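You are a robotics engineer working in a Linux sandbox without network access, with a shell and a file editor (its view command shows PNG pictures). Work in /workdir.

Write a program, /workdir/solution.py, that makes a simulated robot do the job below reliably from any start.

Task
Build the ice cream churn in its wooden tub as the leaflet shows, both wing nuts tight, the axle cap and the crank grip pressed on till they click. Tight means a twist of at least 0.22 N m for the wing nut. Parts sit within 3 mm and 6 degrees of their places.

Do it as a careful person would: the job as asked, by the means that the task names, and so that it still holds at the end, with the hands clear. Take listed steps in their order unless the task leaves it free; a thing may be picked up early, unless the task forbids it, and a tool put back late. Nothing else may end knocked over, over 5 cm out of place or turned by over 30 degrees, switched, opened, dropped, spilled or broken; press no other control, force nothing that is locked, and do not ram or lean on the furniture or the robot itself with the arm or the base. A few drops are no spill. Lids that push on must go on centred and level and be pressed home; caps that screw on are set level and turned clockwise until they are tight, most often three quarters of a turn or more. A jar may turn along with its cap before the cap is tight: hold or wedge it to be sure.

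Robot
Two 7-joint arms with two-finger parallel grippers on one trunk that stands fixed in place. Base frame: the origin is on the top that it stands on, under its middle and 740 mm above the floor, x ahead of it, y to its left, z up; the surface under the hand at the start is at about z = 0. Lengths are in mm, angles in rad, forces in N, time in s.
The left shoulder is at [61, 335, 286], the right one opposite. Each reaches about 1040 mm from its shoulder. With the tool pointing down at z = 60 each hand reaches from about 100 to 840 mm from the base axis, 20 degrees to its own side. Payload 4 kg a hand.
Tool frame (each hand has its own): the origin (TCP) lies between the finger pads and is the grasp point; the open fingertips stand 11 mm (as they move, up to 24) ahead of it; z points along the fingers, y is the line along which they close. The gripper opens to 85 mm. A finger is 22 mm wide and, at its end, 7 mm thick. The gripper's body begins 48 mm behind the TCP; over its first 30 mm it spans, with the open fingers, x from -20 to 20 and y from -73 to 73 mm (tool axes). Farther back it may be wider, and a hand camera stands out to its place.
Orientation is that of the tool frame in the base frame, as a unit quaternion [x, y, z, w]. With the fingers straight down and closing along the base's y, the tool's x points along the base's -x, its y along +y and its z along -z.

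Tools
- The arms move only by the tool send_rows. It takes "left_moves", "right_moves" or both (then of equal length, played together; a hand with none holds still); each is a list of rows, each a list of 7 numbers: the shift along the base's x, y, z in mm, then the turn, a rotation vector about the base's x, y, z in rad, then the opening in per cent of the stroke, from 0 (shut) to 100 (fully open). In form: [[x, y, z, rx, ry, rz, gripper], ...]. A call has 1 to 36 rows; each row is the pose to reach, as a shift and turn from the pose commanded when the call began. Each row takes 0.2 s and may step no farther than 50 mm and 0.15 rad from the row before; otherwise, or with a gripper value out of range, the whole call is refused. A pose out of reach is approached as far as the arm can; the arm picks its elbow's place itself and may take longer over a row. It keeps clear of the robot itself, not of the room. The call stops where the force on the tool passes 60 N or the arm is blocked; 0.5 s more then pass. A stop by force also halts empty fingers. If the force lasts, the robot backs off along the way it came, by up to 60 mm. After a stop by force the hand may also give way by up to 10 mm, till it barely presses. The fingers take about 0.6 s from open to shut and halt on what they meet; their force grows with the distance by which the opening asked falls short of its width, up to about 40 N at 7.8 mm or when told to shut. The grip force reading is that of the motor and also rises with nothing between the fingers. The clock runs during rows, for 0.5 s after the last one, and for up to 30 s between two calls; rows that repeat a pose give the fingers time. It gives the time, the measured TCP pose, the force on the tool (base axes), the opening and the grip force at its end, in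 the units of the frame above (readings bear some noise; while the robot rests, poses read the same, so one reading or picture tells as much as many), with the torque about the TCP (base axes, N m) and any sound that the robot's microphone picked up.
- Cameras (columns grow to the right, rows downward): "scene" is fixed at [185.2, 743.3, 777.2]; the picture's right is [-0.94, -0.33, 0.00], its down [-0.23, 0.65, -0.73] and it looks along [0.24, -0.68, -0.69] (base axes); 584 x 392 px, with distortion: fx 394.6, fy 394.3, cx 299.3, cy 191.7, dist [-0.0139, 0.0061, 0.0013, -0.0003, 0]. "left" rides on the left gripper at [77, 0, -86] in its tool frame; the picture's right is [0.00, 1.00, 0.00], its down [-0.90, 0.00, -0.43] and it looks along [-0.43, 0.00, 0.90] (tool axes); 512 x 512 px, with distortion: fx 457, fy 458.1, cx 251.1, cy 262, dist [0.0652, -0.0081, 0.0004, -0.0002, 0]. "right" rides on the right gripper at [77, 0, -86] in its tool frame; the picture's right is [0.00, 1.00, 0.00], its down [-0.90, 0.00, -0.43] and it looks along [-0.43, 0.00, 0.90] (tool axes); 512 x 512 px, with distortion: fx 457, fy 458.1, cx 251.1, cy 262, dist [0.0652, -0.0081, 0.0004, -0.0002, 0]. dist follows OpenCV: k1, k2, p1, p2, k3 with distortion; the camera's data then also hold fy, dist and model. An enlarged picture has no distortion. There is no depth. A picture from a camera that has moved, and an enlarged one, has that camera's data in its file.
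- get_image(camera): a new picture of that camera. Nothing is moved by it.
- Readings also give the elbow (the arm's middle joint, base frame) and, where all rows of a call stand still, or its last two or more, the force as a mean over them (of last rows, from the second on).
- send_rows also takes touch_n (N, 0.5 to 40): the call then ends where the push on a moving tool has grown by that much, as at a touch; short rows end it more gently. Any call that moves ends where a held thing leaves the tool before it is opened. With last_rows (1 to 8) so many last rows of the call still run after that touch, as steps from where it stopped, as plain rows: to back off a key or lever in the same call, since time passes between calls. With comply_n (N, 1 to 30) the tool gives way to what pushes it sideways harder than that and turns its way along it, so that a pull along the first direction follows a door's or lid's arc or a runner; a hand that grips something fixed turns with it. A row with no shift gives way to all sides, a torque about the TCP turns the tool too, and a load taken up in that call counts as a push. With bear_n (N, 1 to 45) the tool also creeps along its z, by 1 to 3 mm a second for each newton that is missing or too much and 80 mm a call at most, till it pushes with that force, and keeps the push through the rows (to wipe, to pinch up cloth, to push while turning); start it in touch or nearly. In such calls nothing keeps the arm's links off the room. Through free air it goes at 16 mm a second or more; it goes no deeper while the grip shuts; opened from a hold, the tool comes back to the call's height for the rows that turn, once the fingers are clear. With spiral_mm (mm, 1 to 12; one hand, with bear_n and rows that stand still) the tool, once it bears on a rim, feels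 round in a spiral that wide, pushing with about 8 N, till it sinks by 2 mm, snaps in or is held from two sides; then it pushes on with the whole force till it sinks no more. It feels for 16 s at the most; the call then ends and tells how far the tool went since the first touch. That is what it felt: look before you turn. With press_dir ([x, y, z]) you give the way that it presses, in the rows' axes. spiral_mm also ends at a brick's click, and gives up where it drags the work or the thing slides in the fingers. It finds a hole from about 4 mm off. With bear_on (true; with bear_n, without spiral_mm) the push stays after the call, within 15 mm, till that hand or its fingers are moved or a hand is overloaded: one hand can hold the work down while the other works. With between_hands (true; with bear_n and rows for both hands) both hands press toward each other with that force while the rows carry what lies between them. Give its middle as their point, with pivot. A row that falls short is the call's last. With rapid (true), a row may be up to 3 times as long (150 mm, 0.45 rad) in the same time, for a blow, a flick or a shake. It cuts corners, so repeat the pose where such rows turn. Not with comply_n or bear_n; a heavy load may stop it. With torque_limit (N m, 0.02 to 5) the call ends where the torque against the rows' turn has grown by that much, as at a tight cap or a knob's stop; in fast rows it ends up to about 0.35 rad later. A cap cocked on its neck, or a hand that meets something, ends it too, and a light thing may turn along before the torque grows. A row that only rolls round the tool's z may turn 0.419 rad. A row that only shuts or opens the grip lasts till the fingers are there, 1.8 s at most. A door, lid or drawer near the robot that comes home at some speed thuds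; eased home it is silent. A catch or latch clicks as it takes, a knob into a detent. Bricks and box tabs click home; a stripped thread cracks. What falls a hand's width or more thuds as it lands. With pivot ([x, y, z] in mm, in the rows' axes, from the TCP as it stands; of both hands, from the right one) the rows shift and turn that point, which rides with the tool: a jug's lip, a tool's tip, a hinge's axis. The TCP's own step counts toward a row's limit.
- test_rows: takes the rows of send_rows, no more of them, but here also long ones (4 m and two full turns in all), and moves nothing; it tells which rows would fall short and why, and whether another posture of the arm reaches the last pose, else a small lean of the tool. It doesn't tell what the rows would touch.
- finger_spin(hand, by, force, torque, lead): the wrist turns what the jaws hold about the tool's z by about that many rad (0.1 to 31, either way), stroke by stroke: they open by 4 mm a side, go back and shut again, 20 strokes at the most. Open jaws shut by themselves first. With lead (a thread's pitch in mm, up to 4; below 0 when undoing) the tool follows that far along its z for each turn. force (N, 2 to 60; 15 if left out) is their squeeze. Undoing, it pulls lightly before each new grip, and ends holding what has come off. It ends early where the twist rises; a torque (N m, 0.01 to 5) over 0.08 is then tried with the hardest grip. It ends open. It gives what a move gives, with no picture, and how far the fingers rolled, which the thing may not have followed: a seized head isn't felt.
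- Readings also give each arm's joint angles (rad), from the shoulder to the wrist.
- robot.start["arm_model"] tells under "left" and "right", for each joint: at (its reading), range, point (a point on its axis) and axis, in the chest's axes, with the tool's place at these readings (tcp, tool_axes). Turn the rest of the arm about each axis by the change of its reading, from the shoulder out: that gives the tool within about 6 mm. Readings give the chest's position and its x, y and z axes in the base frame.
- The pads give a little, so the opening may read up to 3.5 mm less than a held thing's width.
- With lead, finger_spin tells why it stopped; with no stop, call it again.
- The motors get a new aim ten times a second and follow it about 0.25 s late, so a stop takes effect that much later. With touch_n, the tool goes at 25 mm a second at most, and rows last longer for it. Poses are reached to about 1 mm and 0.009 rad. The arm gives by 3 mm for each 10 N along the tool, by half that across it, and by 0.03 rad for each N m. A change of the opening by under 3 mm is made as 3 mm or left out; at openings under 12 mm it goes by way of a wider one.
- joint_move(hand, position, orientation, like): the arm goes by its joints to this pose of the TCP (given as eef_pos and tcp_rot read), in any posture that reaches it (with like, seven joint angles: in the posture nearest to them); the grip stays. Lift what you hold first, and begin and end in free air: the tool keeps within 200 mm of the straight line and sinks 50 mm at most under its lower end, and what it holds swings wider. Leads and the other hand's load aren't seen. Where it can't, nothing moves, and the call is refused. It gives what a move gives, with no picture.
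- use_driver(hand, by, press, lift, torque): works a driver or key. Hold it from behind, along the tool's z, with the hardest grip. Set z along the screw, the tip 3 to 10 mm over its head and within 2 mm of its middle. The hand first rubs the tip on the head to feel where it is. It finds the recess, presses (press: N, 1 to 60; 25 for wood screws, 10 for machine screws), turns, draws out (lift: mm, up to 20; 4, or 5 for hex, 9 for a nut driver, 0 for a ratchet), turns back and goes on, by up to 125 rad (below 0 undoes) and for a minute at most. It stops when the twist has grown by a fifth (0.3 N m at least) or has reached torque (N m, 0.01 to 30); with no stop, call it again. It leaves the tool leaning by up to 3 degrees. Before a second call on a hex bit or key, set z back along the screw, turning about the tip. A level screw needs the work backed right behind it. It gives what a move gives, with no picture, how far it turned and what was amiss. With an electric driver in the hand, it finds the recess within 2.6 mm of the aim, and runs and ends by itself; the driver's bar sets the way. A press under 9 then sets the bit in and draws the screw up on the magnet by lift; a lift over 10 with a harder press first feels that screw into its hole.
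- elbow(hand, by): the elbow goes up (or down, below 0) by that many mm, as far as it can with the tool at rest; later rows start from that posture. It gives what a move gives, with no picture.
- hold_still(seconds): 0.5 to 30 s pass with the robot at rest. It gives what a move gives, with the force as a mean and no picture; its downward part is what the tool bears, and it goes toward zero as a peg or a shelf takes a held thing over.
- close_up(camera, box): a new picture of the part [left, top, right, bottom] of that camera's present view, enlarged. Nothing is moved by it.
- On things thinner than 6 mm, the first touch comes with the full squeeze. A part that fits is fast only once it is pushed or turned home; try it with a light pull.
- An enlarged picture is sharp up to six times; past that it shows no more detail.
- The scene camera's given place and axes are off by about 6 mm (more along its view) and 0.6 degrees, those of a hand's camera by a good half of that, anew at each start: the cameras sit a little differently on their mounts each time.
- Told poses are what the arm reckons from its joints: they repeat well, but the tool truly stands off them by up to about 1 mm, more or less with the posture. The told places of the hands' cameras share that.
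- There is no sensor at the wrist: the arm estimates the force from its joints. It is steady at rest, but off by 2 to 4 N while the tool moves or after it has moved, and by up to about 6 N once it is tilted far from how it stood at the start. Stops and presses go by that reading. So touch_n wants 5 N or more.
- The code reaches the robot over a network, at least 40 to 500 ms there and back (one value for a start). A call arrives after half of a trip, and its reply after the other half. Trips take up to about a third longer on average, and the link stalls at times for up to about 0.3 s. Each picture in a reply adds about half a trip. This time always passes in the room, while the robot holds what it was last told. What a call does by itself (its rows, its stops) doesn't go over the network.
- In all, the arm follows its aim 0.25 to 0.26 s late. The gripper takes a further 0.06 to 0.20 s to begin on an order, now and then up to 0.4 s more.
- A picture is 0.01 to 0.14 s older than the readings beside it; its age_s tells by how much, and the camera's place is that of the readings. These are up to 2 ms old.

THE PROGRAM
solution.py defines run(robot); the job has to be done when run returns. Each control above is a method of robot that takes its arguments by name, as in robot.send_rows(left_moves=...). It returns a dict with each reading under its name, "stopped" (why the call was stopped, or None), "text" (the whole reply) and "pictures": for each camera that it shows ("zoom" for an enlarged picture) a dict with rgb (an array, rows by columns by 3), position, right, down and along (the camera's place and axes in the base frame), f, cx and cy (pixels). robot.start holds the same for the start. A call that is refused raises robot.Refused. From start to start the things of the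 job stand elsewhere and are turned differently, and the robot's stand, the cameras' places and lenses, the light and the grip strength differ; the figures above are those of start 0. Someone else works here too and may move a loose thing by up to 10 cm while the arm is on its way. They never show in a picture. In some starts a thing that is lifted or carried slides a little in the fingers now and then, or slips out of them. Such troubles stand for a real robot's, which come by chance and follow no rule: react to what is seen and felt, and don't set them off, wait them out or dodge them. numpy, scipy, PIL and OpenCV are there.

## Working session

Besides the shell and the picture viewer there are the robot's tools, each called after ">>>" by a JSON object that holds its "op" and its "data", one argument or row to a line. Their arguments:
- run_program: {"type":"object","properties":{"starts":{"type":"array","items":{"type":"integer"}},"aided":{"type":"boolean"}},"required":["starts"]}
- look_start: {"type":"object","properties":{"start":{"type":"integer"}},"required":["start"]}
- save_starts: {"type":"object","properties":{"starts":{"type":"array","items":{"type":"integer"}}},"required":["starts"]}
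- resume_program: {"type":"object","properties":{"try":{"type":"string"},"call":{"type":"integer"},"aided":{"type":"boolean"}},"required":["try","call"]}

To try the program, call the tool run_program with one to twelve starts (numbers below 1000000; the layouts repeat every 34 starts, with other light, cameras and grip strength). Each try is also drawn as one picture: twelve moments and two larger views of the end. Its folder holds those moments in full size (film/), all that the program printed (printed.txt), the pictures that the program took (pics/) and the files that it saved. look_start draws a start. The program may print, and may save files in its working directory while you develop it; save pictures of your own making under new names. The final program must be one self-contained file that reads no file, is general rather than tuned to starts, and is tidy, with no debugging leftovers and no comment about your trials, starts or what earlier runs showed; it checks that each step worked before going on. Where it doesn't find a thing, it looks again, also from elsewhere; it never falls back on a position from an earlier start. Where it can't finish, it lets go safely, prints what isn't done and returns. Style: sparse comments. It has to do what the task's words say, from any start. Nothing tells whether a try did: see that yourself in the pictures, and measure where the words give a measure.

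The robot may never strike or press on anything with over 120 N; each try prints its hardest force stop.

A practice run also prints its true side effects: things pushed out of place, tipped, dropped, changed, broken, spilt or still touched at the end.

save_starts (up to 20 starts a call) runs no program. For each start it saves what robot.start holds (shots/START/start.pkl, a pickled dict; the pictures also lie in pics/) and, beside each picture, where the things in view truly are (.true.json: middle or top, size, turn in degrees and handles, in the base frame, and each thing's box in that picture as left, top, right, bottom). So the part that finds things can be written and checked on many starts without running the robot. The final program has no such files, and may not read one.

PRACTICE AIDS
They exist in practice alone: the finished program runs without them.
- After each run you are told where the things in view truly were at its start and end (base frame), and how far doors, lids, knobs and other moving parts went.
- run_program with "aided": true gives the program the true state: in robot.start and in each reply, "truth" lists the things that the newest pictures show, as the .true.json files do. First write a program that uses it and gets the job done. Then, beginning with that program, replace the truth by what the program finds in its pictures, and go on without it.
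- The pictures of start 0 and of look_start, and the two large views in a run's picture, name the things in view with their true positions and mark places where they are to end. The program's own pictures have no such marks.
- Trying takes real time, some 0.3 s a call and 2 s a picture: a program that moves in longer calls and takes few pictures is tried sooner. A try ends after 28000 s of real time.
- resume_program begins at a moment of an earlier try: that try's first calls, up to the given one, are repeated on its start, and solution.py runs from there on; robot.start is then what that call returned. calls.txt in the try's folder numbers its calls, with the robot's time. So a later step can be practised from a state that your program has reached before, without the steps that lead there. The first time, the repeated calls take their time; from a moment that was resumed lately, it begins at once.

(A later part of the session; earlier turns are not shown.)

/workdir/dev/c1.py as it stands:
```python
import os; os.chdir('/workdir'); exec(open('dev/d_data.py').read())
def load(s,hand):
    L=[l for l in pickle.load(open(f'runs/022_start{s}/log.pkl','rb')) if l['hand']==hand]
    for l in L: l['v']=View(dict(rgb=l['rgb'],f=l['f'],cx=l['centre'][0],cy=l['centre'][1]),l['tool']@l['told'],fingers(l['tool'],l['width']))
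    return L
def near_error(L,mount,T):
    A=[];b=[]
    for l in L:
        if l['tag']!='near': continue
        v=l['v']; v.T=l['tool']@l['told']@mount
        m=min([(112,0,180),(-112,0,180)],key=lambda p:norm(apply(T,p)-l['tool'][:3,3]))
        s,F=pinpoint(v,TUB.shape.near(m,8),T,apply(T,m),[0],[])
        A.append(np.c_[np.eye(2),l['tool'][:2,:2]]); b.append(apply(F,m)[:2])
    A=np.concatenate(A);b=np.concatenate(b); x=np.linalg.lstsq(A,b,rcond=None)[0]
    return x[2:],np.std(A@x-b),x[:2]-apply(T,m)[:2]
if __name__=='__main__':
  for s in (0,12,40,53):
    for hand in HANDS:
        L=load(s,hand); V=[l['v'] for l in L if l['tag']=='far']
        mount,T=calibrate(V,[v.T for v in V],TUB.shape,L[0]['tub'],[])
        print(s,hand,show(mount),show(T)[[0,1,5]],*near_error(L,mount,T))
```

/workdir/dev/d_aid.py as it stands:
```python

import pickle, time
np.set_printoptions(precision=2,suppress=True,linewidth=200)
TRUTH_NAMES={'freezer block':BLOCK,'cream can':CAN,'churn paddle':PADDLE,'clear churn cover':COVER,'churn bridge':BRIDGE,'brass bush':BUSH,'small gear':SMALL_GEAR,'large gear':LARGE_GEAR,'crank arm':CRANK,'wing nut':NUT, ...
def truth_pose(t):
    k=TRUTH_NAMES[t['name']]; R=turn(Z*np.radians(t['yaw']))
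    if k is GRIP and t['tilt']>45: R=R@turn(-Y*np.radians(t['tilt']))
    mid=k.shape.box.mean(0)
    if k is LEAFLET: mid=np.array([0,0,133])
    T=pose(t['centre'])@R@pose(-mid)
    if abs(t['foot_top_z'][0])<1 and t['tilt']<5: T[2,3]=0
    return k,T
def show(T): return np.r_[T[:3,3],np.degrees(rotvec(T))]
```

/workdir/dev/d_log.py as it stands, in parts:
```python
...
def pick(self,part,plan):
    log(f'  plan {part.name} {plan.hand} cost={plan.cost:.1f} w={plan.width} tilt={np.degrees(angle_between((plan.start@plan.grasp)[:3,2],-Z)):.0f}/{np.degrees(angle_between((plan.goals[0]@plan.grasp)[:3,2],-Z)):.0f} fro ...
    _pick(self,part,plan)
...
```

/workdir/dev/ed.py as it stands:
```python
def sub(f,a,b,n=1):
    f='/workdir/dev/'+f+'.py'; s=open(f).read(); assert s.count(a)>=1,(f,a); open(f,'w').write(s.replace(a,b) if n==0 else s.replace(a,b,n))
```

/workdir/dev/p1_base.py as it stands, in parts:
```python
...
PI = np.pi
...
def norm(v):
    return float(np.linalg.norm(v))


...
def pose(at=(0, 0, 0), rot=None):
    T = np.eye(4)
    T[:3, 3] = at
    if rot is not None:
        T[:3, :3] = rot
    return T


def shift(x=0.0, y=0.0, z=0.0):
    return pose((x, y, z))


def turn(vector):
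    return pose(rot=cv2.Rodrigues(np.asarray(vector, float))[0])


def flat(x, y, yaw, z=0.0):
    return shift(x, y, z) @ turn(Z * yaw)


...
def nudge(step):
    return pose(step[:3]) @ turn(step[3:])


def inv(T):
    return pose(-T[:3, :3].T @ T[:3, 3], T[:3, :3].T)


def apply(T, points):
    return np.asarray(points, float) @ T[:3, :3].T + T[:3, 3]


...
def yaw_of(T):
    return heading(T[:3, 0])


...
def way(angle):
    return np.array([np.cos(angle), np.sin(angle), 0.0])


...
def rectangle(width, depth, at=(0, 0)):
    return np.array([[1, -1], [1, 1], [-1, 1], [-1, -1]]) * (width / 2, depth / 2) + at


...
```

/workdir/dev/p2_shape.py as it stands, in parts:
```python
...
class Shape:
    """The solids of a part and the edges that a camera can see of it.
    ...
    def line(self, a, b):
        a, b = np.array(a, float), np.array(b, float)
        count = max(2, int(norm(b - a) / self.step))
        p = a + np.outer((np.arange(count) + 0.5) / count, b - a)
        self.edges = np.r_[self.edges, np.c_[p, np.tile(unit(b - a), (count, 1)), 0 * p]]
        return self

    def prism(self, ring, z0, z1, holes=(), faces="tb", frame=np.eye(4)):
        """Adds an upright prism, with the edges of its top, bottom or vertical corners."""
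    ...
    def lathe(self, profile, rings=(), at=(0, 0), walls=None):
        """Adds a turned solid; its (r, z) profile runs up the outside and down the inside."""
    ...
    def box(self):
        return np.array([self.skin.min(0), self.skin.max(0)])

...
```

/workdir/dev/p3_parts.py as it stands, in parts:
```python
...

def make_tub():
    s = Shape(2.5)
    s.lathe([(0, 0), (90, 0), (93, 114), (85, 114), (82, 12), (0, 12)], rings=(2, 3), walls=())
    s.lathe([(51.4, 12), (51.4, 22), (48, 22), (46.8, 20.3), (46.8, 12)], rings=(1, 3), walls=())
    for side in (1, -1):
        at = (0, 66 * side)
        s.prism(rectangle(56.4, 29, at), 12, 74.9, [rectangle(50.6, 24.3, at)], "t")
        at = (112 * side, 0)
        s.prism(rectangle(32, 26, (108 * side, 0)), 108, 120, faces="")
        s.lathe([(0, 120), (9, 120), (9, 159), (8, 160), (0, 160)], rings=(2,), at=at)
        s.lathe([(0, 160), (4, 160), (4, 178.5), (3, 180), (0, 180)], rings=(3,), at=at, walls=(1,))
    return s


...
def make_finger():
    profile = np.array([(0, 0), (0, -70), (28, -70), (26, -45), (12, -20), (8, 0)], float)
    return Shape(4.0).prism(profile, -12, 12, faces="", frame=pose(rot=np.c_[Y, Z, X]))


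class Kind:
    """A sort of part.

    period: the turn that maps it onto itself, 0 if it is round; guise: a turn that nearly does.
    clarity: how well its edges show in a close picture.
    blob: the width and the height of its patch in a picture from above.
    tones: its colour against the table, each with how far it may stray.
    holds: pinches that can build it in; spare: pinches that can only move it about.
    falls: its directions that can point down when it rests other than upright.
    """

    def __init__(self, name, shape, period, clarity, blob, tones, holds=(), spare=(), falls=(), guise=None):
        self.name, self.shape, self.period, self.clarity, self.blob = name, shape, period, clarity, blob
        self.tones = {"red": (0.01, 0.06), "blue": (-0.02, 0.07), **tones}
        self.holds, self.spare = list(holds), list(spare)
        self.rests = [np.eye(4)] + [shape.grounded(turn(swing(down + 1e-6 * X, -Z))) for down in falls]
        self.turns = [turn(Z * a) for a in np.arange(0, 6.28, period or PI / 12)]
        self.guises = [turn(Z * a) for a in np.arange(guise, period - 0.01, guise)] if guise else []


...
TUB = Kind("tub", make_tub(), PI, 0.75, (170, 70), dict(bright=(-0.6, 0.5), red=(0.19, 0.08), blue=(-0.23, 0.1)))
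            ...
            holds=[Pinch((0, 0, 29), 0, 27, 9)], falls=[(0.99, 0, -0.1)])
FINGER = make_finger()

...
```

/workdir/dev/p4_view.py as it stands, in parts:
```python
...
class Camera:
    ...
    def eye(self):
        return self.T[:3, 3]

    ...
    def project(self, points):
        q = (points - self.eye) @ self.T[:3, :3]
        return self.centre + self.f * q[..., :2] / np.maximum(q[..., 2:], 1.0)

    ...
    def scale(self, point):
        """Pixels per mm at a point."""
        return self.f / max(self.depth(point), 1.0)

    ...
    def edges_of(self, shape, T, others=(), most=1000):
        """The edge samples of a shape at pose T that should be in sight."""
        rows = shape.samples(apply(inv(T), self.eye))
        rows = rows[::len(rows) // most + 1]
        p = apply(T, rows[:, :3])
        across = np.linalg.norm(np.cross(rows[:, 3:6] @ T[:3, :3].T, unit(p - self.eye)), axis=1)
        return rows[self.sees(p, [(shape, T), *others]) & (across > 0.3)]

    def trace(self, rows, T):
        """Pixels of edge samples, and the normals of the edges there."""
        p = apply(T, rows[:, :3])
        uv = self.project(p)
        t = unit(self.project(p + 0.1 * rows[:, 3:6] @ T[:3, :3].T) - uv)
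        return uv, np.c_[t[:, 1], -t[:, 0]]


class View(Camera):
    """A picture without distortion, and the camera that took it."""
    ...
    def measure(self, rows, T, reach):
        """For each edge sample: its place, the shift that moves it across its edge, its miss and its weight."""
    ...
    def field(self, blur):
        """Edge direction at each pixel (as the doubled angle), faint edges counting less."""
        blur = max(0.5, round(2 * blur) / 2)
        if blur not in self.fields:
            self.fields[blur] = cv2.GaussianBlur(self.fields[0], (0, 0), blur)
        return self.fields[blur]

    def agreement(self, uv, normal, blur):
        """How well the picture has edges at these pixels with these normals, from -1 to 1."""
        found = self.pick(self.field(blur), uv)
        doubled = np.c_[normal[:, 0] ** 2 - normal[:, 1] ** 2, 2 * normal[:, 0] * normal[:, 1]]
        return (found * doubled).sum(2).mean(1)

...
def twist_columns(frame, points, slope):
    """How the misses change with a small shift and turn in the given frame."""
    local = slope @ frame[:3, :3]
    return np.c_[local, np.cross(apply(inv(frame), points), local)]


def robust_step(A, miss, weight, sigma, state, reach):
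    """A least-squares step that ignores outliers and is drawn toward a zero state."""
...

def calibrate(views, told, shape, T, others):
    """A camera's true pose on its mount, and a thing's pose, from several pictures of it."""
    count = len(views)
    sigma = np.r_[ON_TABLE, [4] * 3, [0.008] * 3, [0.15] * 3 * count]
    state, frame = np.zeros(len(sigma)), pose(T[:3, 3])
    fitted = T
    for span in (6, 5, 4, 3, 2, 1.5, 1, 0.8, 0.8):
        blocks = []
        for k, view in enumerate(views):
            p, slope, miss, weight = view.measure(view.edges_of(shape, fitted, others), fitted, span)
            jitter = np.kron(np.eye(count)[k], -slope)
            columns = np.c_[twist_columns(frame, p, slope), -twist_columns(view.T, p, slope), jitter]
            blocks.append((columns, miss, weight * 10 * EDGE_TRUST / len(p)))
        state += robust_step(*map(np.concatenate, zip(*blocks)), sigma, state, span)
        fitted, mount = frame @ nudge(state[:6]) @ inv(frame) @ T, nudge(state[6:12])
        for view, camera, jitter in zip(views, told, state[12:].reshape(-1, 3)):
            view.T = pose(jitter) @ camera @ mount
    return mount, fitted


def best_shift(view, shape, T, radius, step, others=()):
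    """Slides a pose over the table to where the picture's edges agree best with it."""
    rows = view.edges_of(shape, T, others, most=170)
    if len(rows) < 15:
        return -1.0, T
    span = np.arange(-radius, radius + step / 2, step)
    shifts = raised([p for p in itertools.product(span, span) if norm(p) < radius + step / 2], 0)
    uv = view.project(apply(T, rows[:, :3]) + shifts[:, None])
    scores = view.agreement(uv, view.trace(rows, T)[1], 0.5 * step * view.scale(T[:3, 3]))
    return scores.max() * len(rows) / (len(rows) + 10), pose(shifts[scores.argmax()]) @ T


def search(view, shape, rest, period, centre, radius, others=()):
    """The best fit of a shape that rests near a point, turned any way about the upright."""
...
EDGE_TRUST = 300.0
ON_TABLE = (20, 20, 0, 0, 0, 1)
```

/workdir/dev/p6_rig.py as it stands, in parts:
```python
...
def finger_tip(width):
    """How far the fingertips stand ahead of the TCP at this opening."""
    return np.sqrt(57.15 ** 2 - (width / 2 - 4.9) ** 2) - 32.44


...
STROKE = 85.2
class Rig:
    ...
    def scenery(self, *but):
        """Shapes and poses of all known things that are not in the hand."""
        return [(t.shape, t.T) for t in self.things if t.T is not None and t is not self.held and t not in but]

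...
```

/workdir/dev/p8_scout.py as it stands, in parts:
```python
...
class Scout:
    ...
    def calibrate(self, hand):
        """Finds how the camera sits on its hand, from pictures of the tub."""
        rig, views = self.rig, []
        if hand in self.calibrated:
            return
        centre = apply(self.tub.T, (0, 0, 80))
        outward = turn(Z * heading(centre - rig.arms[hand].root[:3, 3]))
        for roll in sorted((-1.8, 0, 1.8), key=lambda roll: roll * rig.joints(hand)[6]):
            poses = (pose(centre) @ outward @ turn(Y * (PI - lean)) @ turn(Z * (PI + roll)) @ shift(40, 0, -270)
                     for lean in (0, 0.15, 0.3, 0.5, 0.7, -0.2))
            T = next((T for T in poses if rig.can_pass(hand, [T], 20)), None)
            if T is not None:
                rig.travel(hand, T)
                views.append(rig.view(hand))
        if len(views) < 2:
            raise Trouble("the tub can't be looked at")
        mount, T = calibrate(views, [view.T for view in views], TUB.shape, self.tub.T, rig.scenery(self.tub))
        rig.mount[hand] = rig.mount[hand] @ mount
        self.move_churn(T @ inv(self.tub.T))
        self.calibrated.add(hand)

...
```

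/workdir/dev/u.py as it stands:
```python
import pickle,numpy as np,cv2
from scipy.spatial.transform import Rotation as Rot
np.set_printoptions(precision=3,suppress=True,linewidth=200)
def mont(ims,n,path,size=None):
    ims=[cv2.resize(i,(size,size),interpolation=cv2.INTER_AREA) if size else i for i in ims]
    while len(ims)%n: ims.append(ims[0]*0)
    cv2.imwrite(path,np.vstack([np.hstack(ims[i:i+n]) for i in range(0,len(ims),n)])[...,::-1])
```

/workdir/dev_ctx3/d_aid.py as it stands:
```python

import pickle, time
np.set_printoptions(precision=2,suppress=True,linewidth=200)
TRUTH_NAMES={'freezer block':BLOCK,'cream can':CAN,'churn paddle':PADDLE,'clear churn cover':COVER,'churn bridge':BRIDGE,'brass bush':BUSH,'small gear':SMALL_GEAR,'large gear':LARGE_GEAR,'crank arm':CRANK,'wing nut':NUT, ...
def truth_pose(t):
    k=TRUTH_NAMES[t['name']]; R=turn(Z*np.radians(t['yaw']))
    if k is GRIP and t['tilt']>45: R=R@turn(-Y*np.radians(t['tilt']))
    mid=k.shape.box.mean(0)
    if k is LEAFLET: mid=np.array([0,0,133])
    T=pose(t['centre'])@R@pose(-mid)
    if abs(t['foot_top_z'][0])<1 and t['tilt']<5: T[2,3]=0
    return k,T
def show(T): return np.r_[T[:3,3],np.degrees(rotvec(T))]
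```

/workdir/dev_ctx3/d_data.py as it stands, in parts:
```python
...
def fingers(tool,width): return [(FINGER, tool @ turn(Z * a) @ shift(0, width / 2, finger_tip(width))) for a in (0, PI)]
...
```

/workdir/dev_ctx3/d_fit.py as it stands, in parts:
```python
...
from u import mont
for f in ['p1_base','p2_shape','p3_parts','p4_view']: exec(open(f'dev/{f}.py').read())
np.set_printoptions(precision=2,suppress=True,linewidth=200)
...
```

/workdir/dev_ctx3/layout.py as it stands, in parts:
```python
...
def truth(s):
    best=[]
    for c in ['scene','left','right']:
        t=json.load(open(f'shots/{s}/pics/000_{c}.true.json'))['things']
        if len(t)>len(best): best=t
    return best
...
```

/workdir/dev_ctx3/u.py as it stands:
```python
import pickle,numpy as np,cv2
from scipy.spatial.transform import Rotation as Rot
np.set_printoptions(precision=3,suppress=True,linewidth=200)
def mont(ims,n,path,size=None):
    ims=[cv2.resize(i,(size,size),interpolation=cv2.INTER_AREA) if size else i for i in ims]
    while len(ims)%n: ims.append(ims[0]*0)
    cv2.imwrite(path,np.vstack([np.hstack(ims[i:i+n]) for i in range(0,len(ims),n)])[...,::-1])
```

```bash
cd /workdir/dev && python3 - <<'EOF'
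from ed import sub
sub('p3_parts','''    s.lathe([(0, 0), (90, 0), (93, 114), (85, 114), (82, 12), (0, 12)], rings=(2, 3), walls=())
    s.lathe([(51.4, 12), (51.4, 22), (48, 22), (46.8, 20.3), (46.8, 12)], rings=(1, 3), walls=())''','''    s.lathe([(0, 0), (90, 0), (94, 114), (84.2, 114), (82, 12), (0, 12)], rings=(2, 3), walls=())
    s.lathe([(51.3, 12), (51.3, 22.9), (48, 22.9), (47, 20.7), (47, 12)], rings=(1, 3), walls=())''') if 0 else None
f=[n for n in ('p2_shape','p3_parts') if 'def make_tub' in open(n+'.py').read()][0]; print(f)
sub(f,'(93, 114), (85, 114)','(94, 114), (84.2, 114)')
sub(f,'[(51.4, 12), (51.4, 22), (48, 22), (46.8, 20.3), (46.8, 12)]','[(51.3, 12), (51.3, 22.9), (48, 22.9), (47, 20.7), (47, 12)]')
sub(f,'''        at = (0, 66 * side)
        s.prism(rectangle(56.4, 29, at), 12, 74.9, [rectangle(50.6, 24.3, at)], "t")''','''        at = (0, 65.8 * side)
        s.prism(rectangle(56.7, 29.3, at), 12, 75.2, [rectangle(50.2, 23.9, at)], "t")''')
sub(f,'(9, 159), (8, 160)','(9, 159.2), (8, 160)')
sub(f,'(3, 180), (0, 180)','(3, 180.2), (0, 180.2)')
sub(f,'''class Kind:''','''def make_pads():
    """The edges of the wide open finger pads, in the tool's frame."""
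    s = Shape(1.5)
    for side in (1, -1):
        s.line((-11.5, 43.15 * side, -25.5), (-11.5, 43.15 * side, 6.5)).line((-8, 42.35 * side, 9.85), (8, 42.35 * side, 9.85))
        s.line((11, 44.35 * side, -25.5), (11, 44.35 * side, 6.5)).line((11.6, 44.6 * side, -26.95), (11.6, 49.6 * side, -26.95))
    return s


class Kind:''')
sub('p3_parts','FINGER = make_finger()','FINGER, PADS = make_finger(), make_pads()')
s=open('p4_view.py').read(); a=s.index('def calibrate('); b=s.index('def best_shift(')
s=s[:a]+'''def calibrate(views, tools, T, others):
    """The error of a camera's mount, and the tub's pose, from several pictures of the tub and the open fingers."""
    count, told = len(views), [view.T for view in views]
    sigma = np.r_[ON_TABLE, [5] * 3, [0.007] * 3, [0.1] * 3 * count]
    state, frame, fitted = np.zeros(len(sigma)), pose(T[:3, 3]), T
    for span in (6, 5, 4, 3, 2, 1.5, 1, 0.8, 0.8):
        blocks = []
        for k, (view, tool) in enumerate(zip(views, tools)):
            for rows, at, afar in ((view.edges_of(TUB.shape, fitted, others), fitted, 1), (PADS.edges, tool, 0)):
                p, slope, miss, weight = view.measure(rows, at, span * (0.6 + 0.4 * afar))
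                jitter = np.kron(np.eye(count)[k], -slope)
                columns = np.c_[afar * twist_columns(frame, p, slope), -twist_columns(view.T, p, slope), jitter]
                blocks.append((columns, miss, weight * 10 * EDGE_TRUST / len(p)))
        state += robust_step(*map(np.concatenate, zip(*blocks)), sigma, state, span)
        fitted, error = frame @ nudge(state[:6]) @ inv(frame) @ T, nudge(state[6:12])
        for view, camera, jitter in zip(views, told, state[12:].reshape(-1, 3)):
            view.T = pose(jitter) @ camera @ error
    return error, fitted


'''+s[b:]
open('p4_view.py','w').write(s)
sub('p8_scout','''        rig, views = self.rig, []
''','''        rig, views, tools = self.rig, [], []
''')
sub('p8_scout','''                views.append(rig.view(hand))
''','''                views.append(rig.view(hand))
                tools.append(rig.tool(hand))
''')
sub('p8_scout','''        mount, T = calibrate(views, [view.T for view in views], TUB.shape, self.tub.T, rig.scenery(self.tub))
        rig.mount[hand] = rig.mount[hand] @ mount''','''        error, T = calibrate(views, tools, self.tub.T, rig.scenery(self.tub))
        rig.mount[hand] = rig.mount[hand] @ error''')
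EOF
cat > c3.py <<'EOF'
exec(open('/workdir/dev/c1.py').read().split("if __name__")[0])
print(finger_tip(STROKE))
for s,hand,ref,Tr in pickle.load(open('dev/ref_mounts.pkl','rb')):
    L=load(s,hand); F=[l for l in L if l['tag']=='far']
    mount,T=calibrate([l['v'] for l in F],[l['tool'] for l in F],L[0]['tub'],[])
    print(s,hand,len(F),show(inv(ref)@mount),show(inv(Tr)@T)[[0,1,5]],*near_error(L,mount,T)[::2])
EOF
python3 c3.py
```

```text
p3_parts
10.511513360998116
0 left 3 [ 0.04  0.04 -0.03  0.01 -0.    0.03] [-0.02 -0.13 -0.04] [-0.2   0.04] [-0.04  0.3 ]
0 right 3 [-6.39  5.64  0.1   0.84  1.17 -1.68] [-0.04 -0.13  1.93] [-1.6  -1.27] [ 0.62 -0.91]
12 left 3 [-0.16  0.04 -0.02  0.01  0.05 -0.08] [ 0.11 -0.08  0.12] [-0.16  0.07] [-0.43  0.18]
12 right 3 [0.03 0.09 0.03 0.05 0.01 0.03] [ 0.06 -0.08 -0.05] [-0.03  0.1 ] [0.07 0.05]
40 left 3 [ 3.22 -5.36  2.84 -0.48 -0.43  0.67] [ 1.02 -1.64 -0.96] [0.91 0.64] [ 1.16 -1.65]
40 right 3 [ 0.38  0.02  0.1   0.01 -0.08  0.23] [ 0.03 -0.02 -0.34] [-0.15  0.08] [0.57 0.81]
53 left 3 [-0.11  0.06  0.03  0.02  0.04 -0.04] [ 0.04 -0.22  0.05] [-0.13  0.03] [-0.13  0.05]
53 right 3 [-0.18 -0.02 -0.06 -0.02  0.07 -0.04] [ 0.14 -0.25  0.1 ] [-0.07  0.09] [-0.36  0.21]
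```

```bash
cd /workdir/dev && python3 - <<'EOF'
from ed import sub
s=open('p4_view.py').read(); a=s.index('def calibrate('); b=s.index('def best_shift(')
s=s[:a]+'''def pad_offset(views, tools):
    """Roughly how far a camera sits from its told place, going by the open fingers in its pictures."""
    offsets, scores = np.mgrid[-11:12, -11:12, -15:16:3].reshape(3, -1).T, 0
    for view, tool in zip(views, tools):
        uv = view.project(apply(tool, PADS.edges[:, :3]) - (offsets @ view.T[:3, :3].T)[:, None])
        scores += view.agreement(uv, view.trace(PADS.edges, tool)[1], 2.0)
    return offsets[scores.argmax()]


def calibrate(views, tools, T, others):
    """The error of a camera's mount, and the tub's pose, from several pictures of the tub and the open fingers."""
    count, told, frame = len(views), [view.T for view in views], pose(T[:3, 3])
    sigma = np.r_[ON_TABLE, [5] * 3, [0.007] * 3, [0.1] * 3 * count]
    state = np.r_[np.zeros(6), pad_offset(views, tools), np.zeros(3 + 3 * count)]
    for span in (9, 7, 5, 4, 3, 2, 1.5, 1, 0.8, 0.8):
        tub, blocks = frame @ nudge(state[:6]) @ inv(frame) @ T, []
        for k, (view, tool) in enumerate(zip(views, tools)):
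            view.T = pose(state[12:].reshape(-1, 3)[k]) @ told[k] @ nudge(state[6:12])
            for rows, at, afar in ((view.edges_of(TUB.shape, tub, others), tub, 1), (PADS.edges, tool, 0)):
                p, slope, miss, weight = view.measure(rows, at, span if afar else min(span / 2, 1.2))
                jitter = np.kron(np.eye(count)[k], -slope)
                columns = np.c_[afar * twist_columns(frame, p, slope), -twist_columns(view.T, p, slope), afar * jitter]
                blocks.append((columns, miss, weight * 10 * EDGE_TRUST / len(p)))
        state += robust_step(*map(np.concatenate, zip(*blocks)), sigma, state, span)
    return nudge(state[6:12]), frame @ nudge(state[:6]) @ inv(frame) @ T


'''+s[b:]
open('p4_view.py','w').write(s)
sub('c3','''    mount,T=cal''','''    L[0]['tub']=shift(5,-6)@L[0]['tub']@turn(Z*0.03)
    mount,T=cal''')
EOF
python3 c3.py
```

```text
10.511513360998116
0 left 3 [ 0.06  0.04  0.01  0.01 -0.    0.03] [-0.03 -0.13 -0.04] [-0.19  0.06] [-0.04  0.29]
0 right 3 [ 0.06  0.03  0.02  0.01 -0.    0.06] [ 0.02 -0.15 -0.14] [-0.14  0.08] [-0.5   0.16]
12 left 3 [-0.14  0.05 -0.    0.01  0.05 -0.08] [ 0.1  -0.08  0.11] [-0.18  0.08] [-0.43  0.17]
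12 right 3 [ 0.01  0.09 -0.    0.05  0.01  0.03] [ 0.06 -0.06 -0.05] [-0.04  0.09] [0.05 0.05]
40 left 3 [-0.18  0.15 -0.02  0.09  0.07 -0.05] [ 5.28 -0.53  1.67] [-0.12  0.99] [2.57 0.11]
40 right 3 [ 0.34  0.14  0.11  0.03 -0.07  0.2 ] [ 0.05 -0.02 -0.31] [-0.24  0.08] [0.51 0.77]
53 left 3 [-0.11  0.07  0.03  0.02  0.04 -0.03] [ 0.04 -0.21  0.04] [-0.14  0.02] [-0.13  0.02]
53 right 3 [-0.18 -0.04 -0.05 -0.01  0.07 -0.04] [ 0.14 -0.24  0.09] [-0.03  0.08] [-0.36  0.18]
```

```bash
cd /workdir/dev && python3 - <<'EOF'
from ed import sub
sub('p4_view','''    state = np.r_[np.zeros(6), pad_offset(views, tools), np.zeros(3 + 3 * count)]
''','''    state = np.r_[np.zeros(6), pad_offset(views, tools), np.zeros(3 + 3 * count)]
    views[1].T = told[1] @ nudge(state[6:12])
    T = search(views[1], TUB.shape, turn(Z * (yaw_of(T) - 0.1)), 0.2, T[:3, 3], 18, others)[1]
''')
EOF
python3 c3.py | cut -c1-110 | sed -n '3p;6p'; cd ..; python3 - <<'EOF'
exec(open('dev/d_data.py').read())
P=[];B=[]
for s in range(34):
    tr=truth(s); tub=[t for t in tr if t['name']=='churn tub']
    if not tub: continue
    T=flat(*tub[0]['centre'][:2],np.radians(tub[0]['yaw']))
    for t in tr:
        if t['name'] not in('churn tub','leaflet'): P.append(apply(inv(T),t['centre'])); B.append(t['centre'])
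P=np.array(P);B=np.array(B); print(P.min(0),P.max(0),B.min(0),B.max(0)); print(np.percentile(P[:,:2],[1,5,95,99],axis=0))
ims=[cv2.imread(f'shots/{s}/pics/000_scene.png')[...,::-1] for s in (12,32,17,20,9,25)]
mont([cv2.resize(i,(438,294),interpolation=cv2.INTER_AREA) for i in ims],3,'/tmp/m.png')
EOF
```

```text
0 right 3 [ 0.06  0.03  0.02  0.01 -0.    0.06] [ 0.02 -0.15 -0.14] [-0.14  0.08] [-0.5   0.16]
40 left 3 [-0.23  0.03  0.01  0.02  0.09 -0.05] [ 0.12 -0.05 -0.  ] [0.03 0.06] [0.11 0.34]
[-485.78 -302.      5.  ] [437. 349.  86.] [ -33. -603.    5.] [993. 524.  86.]
[[-451.11 -263.74]
 [-396.25 -217.  ]
 [ 358.43  243.85]
 [ 407.08  318.59]]
```

View /tmp/m.png

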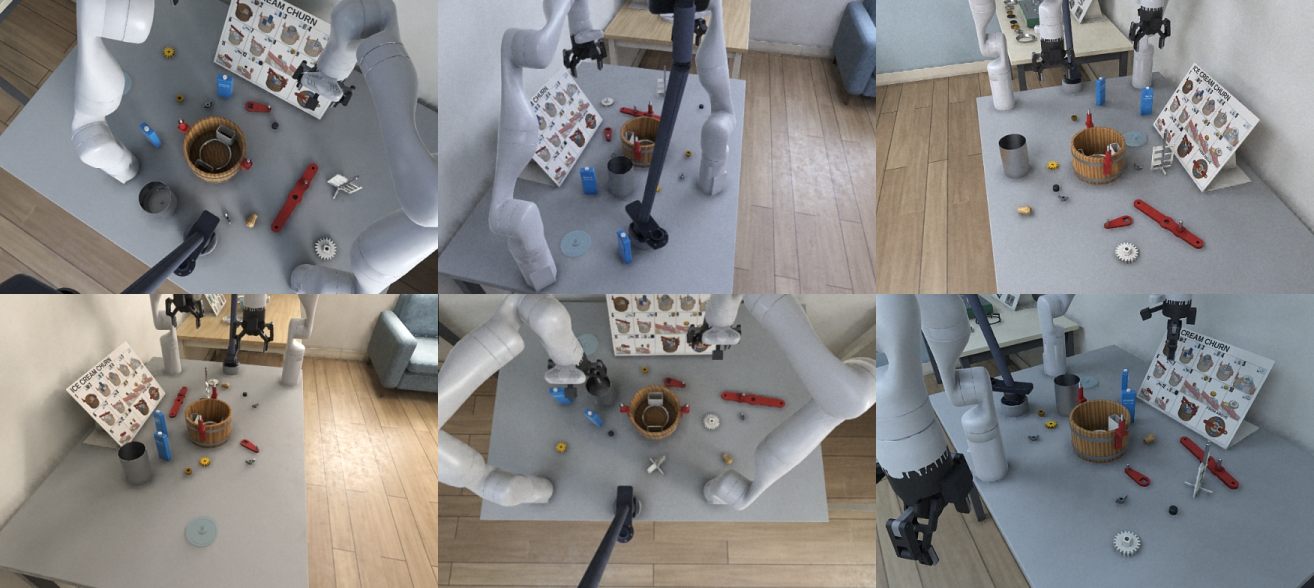

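```bash
cd /workdir && cat > dev/d_rec.py <<'EOF'
import os; os.chdir('/workdir'); exec(open('dev/d_data.py').read())
KINDS={k.name.replace(' ',''):k for k in TRUTH_NAMES.values()}
def unpack(p): return View(dict(rgb=cv2.imdecode(p['png'],1),f=p['f'],cx=p['centre'][0],cy=p['centre'][1]),p['T'],[(FINGER,T) for T in p['fingers']])
def records(pats,who=None,name=None):
    for pat in pats:
      for f in sorted(glob.glob(f'runs/{pat}*/dbg*.jpg')):
        b=os.path.basename(f)[7:-4]; w,n=b.rsplit('_',1)
        if (who and w not in who) or (name and n not in name): continue
        r=pickle.load(open(f[:f.rindex('dbg')+6]+'.pkl','rb')); r['f']=f[5:f.rindex('dbg')+6]; k=r['kind']=KINDS[r['name']]
        c=[np.array(t['centre'])-apply(r['F'],k.shape.box.mean(0)) for t in r['truth'] or [] if TRUTH_NAMES.get(t['name']) is k]
        r['err']=min(c,key=norm) if c else np.full(3,999.); r['others']=[(KINDS[n].shape,T) for n,T in r['others']]
        yield r
EOF
cat > dev/s1.py <<'EOF'
exec(open('/workdir/dev/d_rec.py').read())
S={}
for r in records(['018','021'],['locate_confirm']):
    v=unpack(r['views'][-1]); k=r['kind']; rows=v.edges_of(k.shape,r['F'],r['others'])
    if len(rows)<12: continue
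    uv,n=v.trace(rows,r['F']); dbl=np.c_[n[:,0]**2-n[:,1]**2,2*n[:,0]*n[:,1]]
    a=(v.pick(v.field(0.15*v.scale(r['F'][:3,3])),uv[None])[0]*dbl).sum(1)
    dens=(np.maximum(dbl@dbl.T,0)**2).mean(1); w=1/(dens+0.05)
    side=(uv-uv.mean(0))@np.array([way(t)[:2] for t in np.arange(8)*PI/4]).T>0
    half=min(a[s].mean() for s in side.T if s.any())
    hd=min((a*w)[s].sum()/w[s].sum() for s in side.T if s.any())
    S.setdefault(r['name'],[]).append((norm(r['err'])<8,a.mean(),(a*w).sum()/w.sum(),half,hd))
for k,L in S.items():
    L=np.array(L); t=L[L[:,0]>0,1:]; f=L[L[:,0]==0,1:]
    print(k,len(t),len(f),'true min',t.min(0),'med',np.median(t,0),'false max',f.max(0) if len(f) else '', np.percentile(f,90,axis=0) if len(f) else '')
EOF
python3 dev/s1.py
```

```text
freezerblock 25 3 true min [0.65 0.61 0.54 0.48] med [0.78 0.75 0.63 0.58] false max [0.41 0.46 0.1  0.08] [0.4  0.45 0.08 0.07]
creamcan 8 3 true min [0.63 0.64 0.39 0.4 ] med [0.81 0.82 0.76 0.78] false max [0.52 0.51 0.39 0.39] [0.52 0.51 0.38 0.38]
cover 10 0 true min [0.57 0.59 0.29 0.29] med [0.81 0.81 0.73 0.73] false max  
bush 8 0 true min [0.9  0.89 0.88 0.88] med [0.96 0.96 0.95 0.95] false max  
axlecap 8 19 true min [0.86 0.86 0.77 0.78] med [0.92 0.94 0.89 0.89] false max [0.32 0.33 0.15 0.15] [0.3  0.3  0.13 0.15]
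paddle 9 62 true min [0.48 0.44 0.17 0.17] med [0.55 0.55 0.45 0.44] false max [0.53 0.4  0.47 0.23] [0.4  0.26 0.29 0.14]
wingnut 20 188 true min [0.14 0.12 0.09 0.06] med [0.6  0.6  0.54 0.54] false max [0.49 0.38 0.38 0.33] [0.31 0.26 0.21 0.17]
smallgear 11 0 true min [0.69 0.69 0.65 0.65] med [0.72 0.72 0.68 0.68] false max  
bridge 10 16 true min [0.88 0.86 0.84 0.79] med [0.92 0.9  0.88 0.86] false max [0.52 0.44 0.36 0.34] [0.49 0.42 0.33 0.25]
crankgrip 8 12 true min [0.78 0.77 0.65 0.64] med [0.84 0.84 0.74 0.75] false max [0.69 0.62 0.5  0.46] [0.66 0.59 0.46 0.42]
largegear 14 0 true min [ 0.1   0.11 -0.08 -0.08] med [0.71 0.71 0.68 0.68] false max  
crank 8 4 true min [0.86 0.83 0.77 0.68] med [0.9  0.9  0.88 0.88] false max [0.38 0.44 0.32 0.4 ] [0.38 0.44 0.32 0.39]
```

```bash
cd /workdir; ls dev; wc -l dev/p*.py; cat dev/p1_base.py dev/p2_shape.py
```

```text
build.sh
c1.py
c2.py
c3.py
d_aid.py
d_data.py
d_fit.py
d_log.py
d_rec.py
d_sift.py
e1.py
e2.py
e3.py
e4.py
e5.py
e6.py
ed.py
fake.py
layout.py
m.py
mount0.pkl
mount0b.pkl
p1_base.py
p2_shape.py
p3_parts.py
p4_view.py
p5_arm.py
p6_rig.py
p7_plan.py
p8_scout.py
p9_job.py
pr.sh
ref_mounts.pkl
resume.py
s1.py
sc.py
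stats.py
t.py
t2.py
t3.py
t4.py
u.py
x0.py
x1.py
  135 dev/p1_base.py
  145 dev/p2_shape.py
  195 dev/p3_parts.py
  279 dev/p4_view.py
   55 dev/p5_arm.py
  270 dev/p6_rig.py
  146 dev/p7_plan.py
  147 dev/p8_scout.py
  470 dev/p9_job.py
 1842 total
"""Builds the ice cream churn in its tub, in the order of the leaflet.

Lengths are in mm and angles in rad; poses are 4 x 4 matrices.
"""
import collections
import contextlib
import copy
import functools
import itertools

import cv2
import numpy as np
from scipy.ndimage import median_filter
from scipy.spatial import Delaunay, cKDTree
from scipy.spatial.distance import cdist
from scipy.spatial.transform import Rotation

PI = np.pi
X, Y, Z = np.eye(3)
HANDS = ("left", "right")


class Trouble(Exception):
    """A step did not work out."""


class Unclear(Trouble):
    """A picture does not show how a part sits in the fingers."""


class Lost(Trouble):
    """A part is not where it was."""


# ---------------------------------------------------------------- geometry

def unit(v):
    v = np.asarray(v, float)
    return v / np.maximum(np.linalg.norm(v, axis=-1, keepdims=True), 1e-12)


def norm(v):
    return float(np.linalg.norm(v))


def wrap(angle, period=2 * PI):
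    return (angle + period / 2) % period - period / 2


def pose(at=(0, 0, 0), rot=None):
    T = np.eye(4)
    T[:3, 3] = at
    if rot is not None:
        T[:3, :3] = rot
    return T


def shift(x=0.0, y=0.0, z=0.0):
    return pose((x, y, z))


def turn(vector):
    return pose(rot=cv2.Rodrigues(np.asarray(vector, float))[0])


def flat(x, y, yaw, z=0.0):
    return shift(x, y, z) @ turn(Z * yaw)


def about(point, vector):
    return pose(point) @ turn(vector) @ pose(-np.asarray(point))


def nudge(step):
    return pose(step[:3]) @ turn(step[3:])


def inv(T):
    return pose(-T[:3, :3].T @ T[:3, 3], T[:3, :3].T)


def apply(T, points):
    return np.asarray(points, float) @ T[:3, :3].T + T[:3, 3]


def rotvec(T):
    return Rotation.from_matrix(T[:3, :3]).as_rotvec()


def heading(v):
    return float(np.arctan2(v[1], v[0]))


def yaw_of(T):
    return heading(T[:3, 0])


def lean_of(T):
    return angle_between(T[:3, 2], Z)


def way(angle):
    return np.array([np.cos(angle), np.sin(angle), 0.0])


def angle_between(a, b):
    return float(np.arctan2(norm(np.cross(a, b)), np.dot(a, b)))


def swing(a, b):
    """The shortest turn that takes direction a to b, as a rotation vector."""
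    return unit(np.cross(a, b)) * angle_between(a, b)


def circle(r, at=(0, 0), first=0.0, last=2 * PI):
    a = np.linspace(first, last, 49)
    return np.c_[at[0] + r * np.cos(a), at[1] + r * np.sin(a)]


def rectangle(width, depth, at=(0, 0)):
    return np.array([[1, -1], [1, 1], [-1, 1], [-1, -1]]) * (width / 2, depth / 2) + at


def spaced(path, step):
    """Evenly spaced points along a polyline, and its direction at each."""
    legs = np.diff(path, axis=0)
    ends = np.cumsum(np.linalg.norm(legs, axis=1))
    count = max(16, int(ends[-1] / step / 4) * 4)
    along = (np.arange(count) + 0.5) * ends[-1] / count
    k = np.searchsorted(ends, along)
    return path[k + 1] - unit(legs[k]) * (ends[k] - along)[:, None], unit(legs[k])


def raised(points, z):
    return np.c_[points, np.full(len(points), z)]

# ---------------------------------------------------------------- shapes

class Raster:
    """A plane figure, slightly shrunk, for quick inside tests."""

    def __init__(self, outline, holes=(), cell=0.25):
        self.low, self.cell = outline.min(0) - 1.0, cell
        size = ((outline.max(0) + 1.0 - self.low) / cell).astype(int) + 1
        mask = np.zeros(size[::-1], np.uint8)
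        for ring, value in [(outline, 1)] + [(h, 0) for h in holes]:
            cv2.fillPoly(mask, [np.round((ring - self.low) / cell).astype(np.int32)], value)
        self.mask = cv2.erode(mask, np.ones((3, 3), np.uint8)) > 0

    def holds(self, u, v):
        i = np.clip((u - self.low[0]) / self.cell + 0.5, 0, self.mask.shape[1] - 1).astype(int)
        j = np.clip((v - self.low[1]) / self.cell + 0.5, 0, self.mask.shape[0] - 1).astype(int)
        return self.mask[j, i]


class Shape:
    """The solids of a part and the edges that a camera can see of it.

    An edge sample is a row: a point, the tangent there, and for a rounded edge the way
    out of the material, as such an edge shows only on the far side.
    """

    def __init__(self, step):
        self.step = step
        self.edges = np.zeros((0, 9))
        self.walls = np.zeros((0, 6))
        self.solids = []
        self.skin = np.zeros((0, 3))

    def outline(self, ring, z, frame=np.eye(4), rounded=False):
        """Adds an anticlockwise outline at height z."""
        p, t = spaced(np.r_[ring, ring[:1]], self.step)
        t = raised(t, 0) @ frame[:3, :3].T
        self.edges = np.r_[self.edges, np.c_[apply(frame, raised(p, z)), t, np.cross(t, frame[:3, 2]) * rounded]]
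        return self

    def line(self, a, b):
        a, b = np.array(a, float), np.array(b, float)
        count = max(2, int(norm(b - a) / self.step))
        p = a + np.outer((np.arange(count) + 0.5) / count, b - a)
        self.edges = np.r_[self.edges, np.c_[p, np.tile(unit(b - a), (count, 1)), 0 * p]]
        return self

    def prism(self, ring, z0, z1, holes=(), faces="tb", frame=np.eye(4)):
        """Adds an upright prism, with the edges of its top, bottom or vertical corners."""
        raster, back = Raster(ring, holes), inv(frame)

        def solid(p):
            q = apply(back, p)
            return raster.holds(q[..., 0], q[..., 1]) & (q[..., 2] > z0 + 0.3) & (q[..., 2] < z1 - 0.3)

        self.solids.append(solid)
        rim = np.r_[ring, spaced(np.r_[ring, ring[:1]], 1.5 * self.step)[0]]
        skin = [raised(rim, z) for z in np.linspace(z0, z1, int((z1 - z0) / self.step / 1.5) + 2)]
        grid = np.mgrid[tuple(map(slice, ring.min(0), ring.max(0), [2 * self.step] * 2))].reshape(2, -1).T
        skin.append(raised(grid[raster.holds(*grid.T)], z1))
        self.skin = np.r_[self.skin, apply(frame, np.concatenate(skin))]
        for face, z in (("b", z0), ("t", z1)):
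            if face in faces:
                for edge in (ring, *holes):
                    self.outline(edge, z, frame)
        if "v" in faces:
            for p in ring:
                self.line(apply(frame, [*p, z0]), apply(frame, [*p, z1]))
        return self

    def lathe(self, profile, rings=(), at=(0, 0), walls=None):
        """Adds a turned solid; its (r, z) profile runs up the outside and down the inside."""
        profile = np.array(profile, float)
        raster = Raster(np.where(profile * (1, 0) + (0, 1) > 0, profile, -1.0))
        self.solids.append(lambda p: raster.holds(np.hypot(p[..., 0] - at[0], p[..., 1] - at[1]), p[..., 2]))
        for r, z in np.r_[profile, spaced(profile, 1.5 * self.step)[0]]:
            self.skin = np.r_[self.skin, raised(spaced(circle(r + 0.01, at), 1.5 * self.step)[0], z)]
        for r, z in profile[list(rings)]:
            self.outline(circle(r, at), z)
        for k, (a, b) in enumerate(zip(profile, profile[1:])):
            if b[1] - a[1] > 1.5 and a[0] > 0 and (walls is None or k in walls):
                count = max(1, round(norm(b - a) / self.step))
                for s in (np.arange(count) + 0.5) / count:
                    self.walls = np.r_[self.walls, [[*at, *(a + s * (b - a)), *unit(b - a)]]]
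        return self

    def box(self):
        return np.array([self.skin.min(0), self.skin.max(0)])

    def tree(self):
        return cKDTree(self.skin)

    def sparse(self):
        """A few points that are spread over the whole surface."""
        picked, apart = [], np.full(len(self.skin), np.inf)
        while apart.max() > 5 and len(picked) < 150:
            picked.append(self.skin[apart.argmax()])
            apart = np.minimum(apart, np.linalg.norm(self.skin - picked[-1], axis=1))
        return np.array(picked)

    def grounded(self, T):
        """The same pose, raised or lowered till the shape touches the table."""
        return shift(z=-apply(T, self.skin)[:, 2].min()) @ T

    def near(self, point, radius):
        """The same solids, with only the edges round a point."""
        piece = copy.copy(self)
        piece.edges = self.edges[np.linalg.norm(self.edges[:, :3] - point, axis=1) < radius]
        x, y, r, z = self.walls.T[:4]
        piece.walls = self.walls[np.hypot(np.hypot(x - point[0], y - point[1]) + r, z - point[2]) < radius]
        return piece

    def samples(self, eye):
        """All edge samples, with the contours of turned solids as seen from the eye."""
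        x, y, r, z, dr, dz = self.walls.T
        dx, dy = eye[0] - x, eye[1] - y
        cos = (r + dr / dz * (eye[2] - z)) / np.maximum(np.hypot(dx, dy), 1e-6)
        rows = [self.edges[((eye - self.edges[:, :3]) * self.edges[:, 6:]).sum(1) <= 0, :6]]
        for side in (1, -1):
            a = np.arctan2(dy, dx) + side * np.arccos(np.clip(cos, -1, 1))
            c, s = np.cos(a), np.sin(a)
            contour = np.c_[x + r * c, y + r * s, z, dr * c, dr * s, dz]
            rows.append(contour[abs(cos) < 0.9])
        return np.concatenate(rows)

    def hides(self, points, eye):
        """Which points have this shape between them and the eye."""
        low, high = self.box
        ray = unit(eye - points) + 1e-9
        a, b = (low - points) / ray, (high - points) / ray
        near, far = np.maximum(np.minimum(a, b).max(1), 0.8), np.maximum(a, b).min(1)
        hit = np.flatnonzero(near < far)
        hidden = np.zeros(len(points), bool)
        if len(hit):
            count = int(np.clip((far - near)[hit].max() / 0.8, 2, 120))
            s = near[hit, None] + (far - near)[hit, None] * np.linspace(0, 1, count) ** 1.5
            p = points[hit, None] + ray[hit, None] * s[..., None]
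            for solid in self.solids:
                hidden[hit] |= solid(p).any(1)
        return hidden
```

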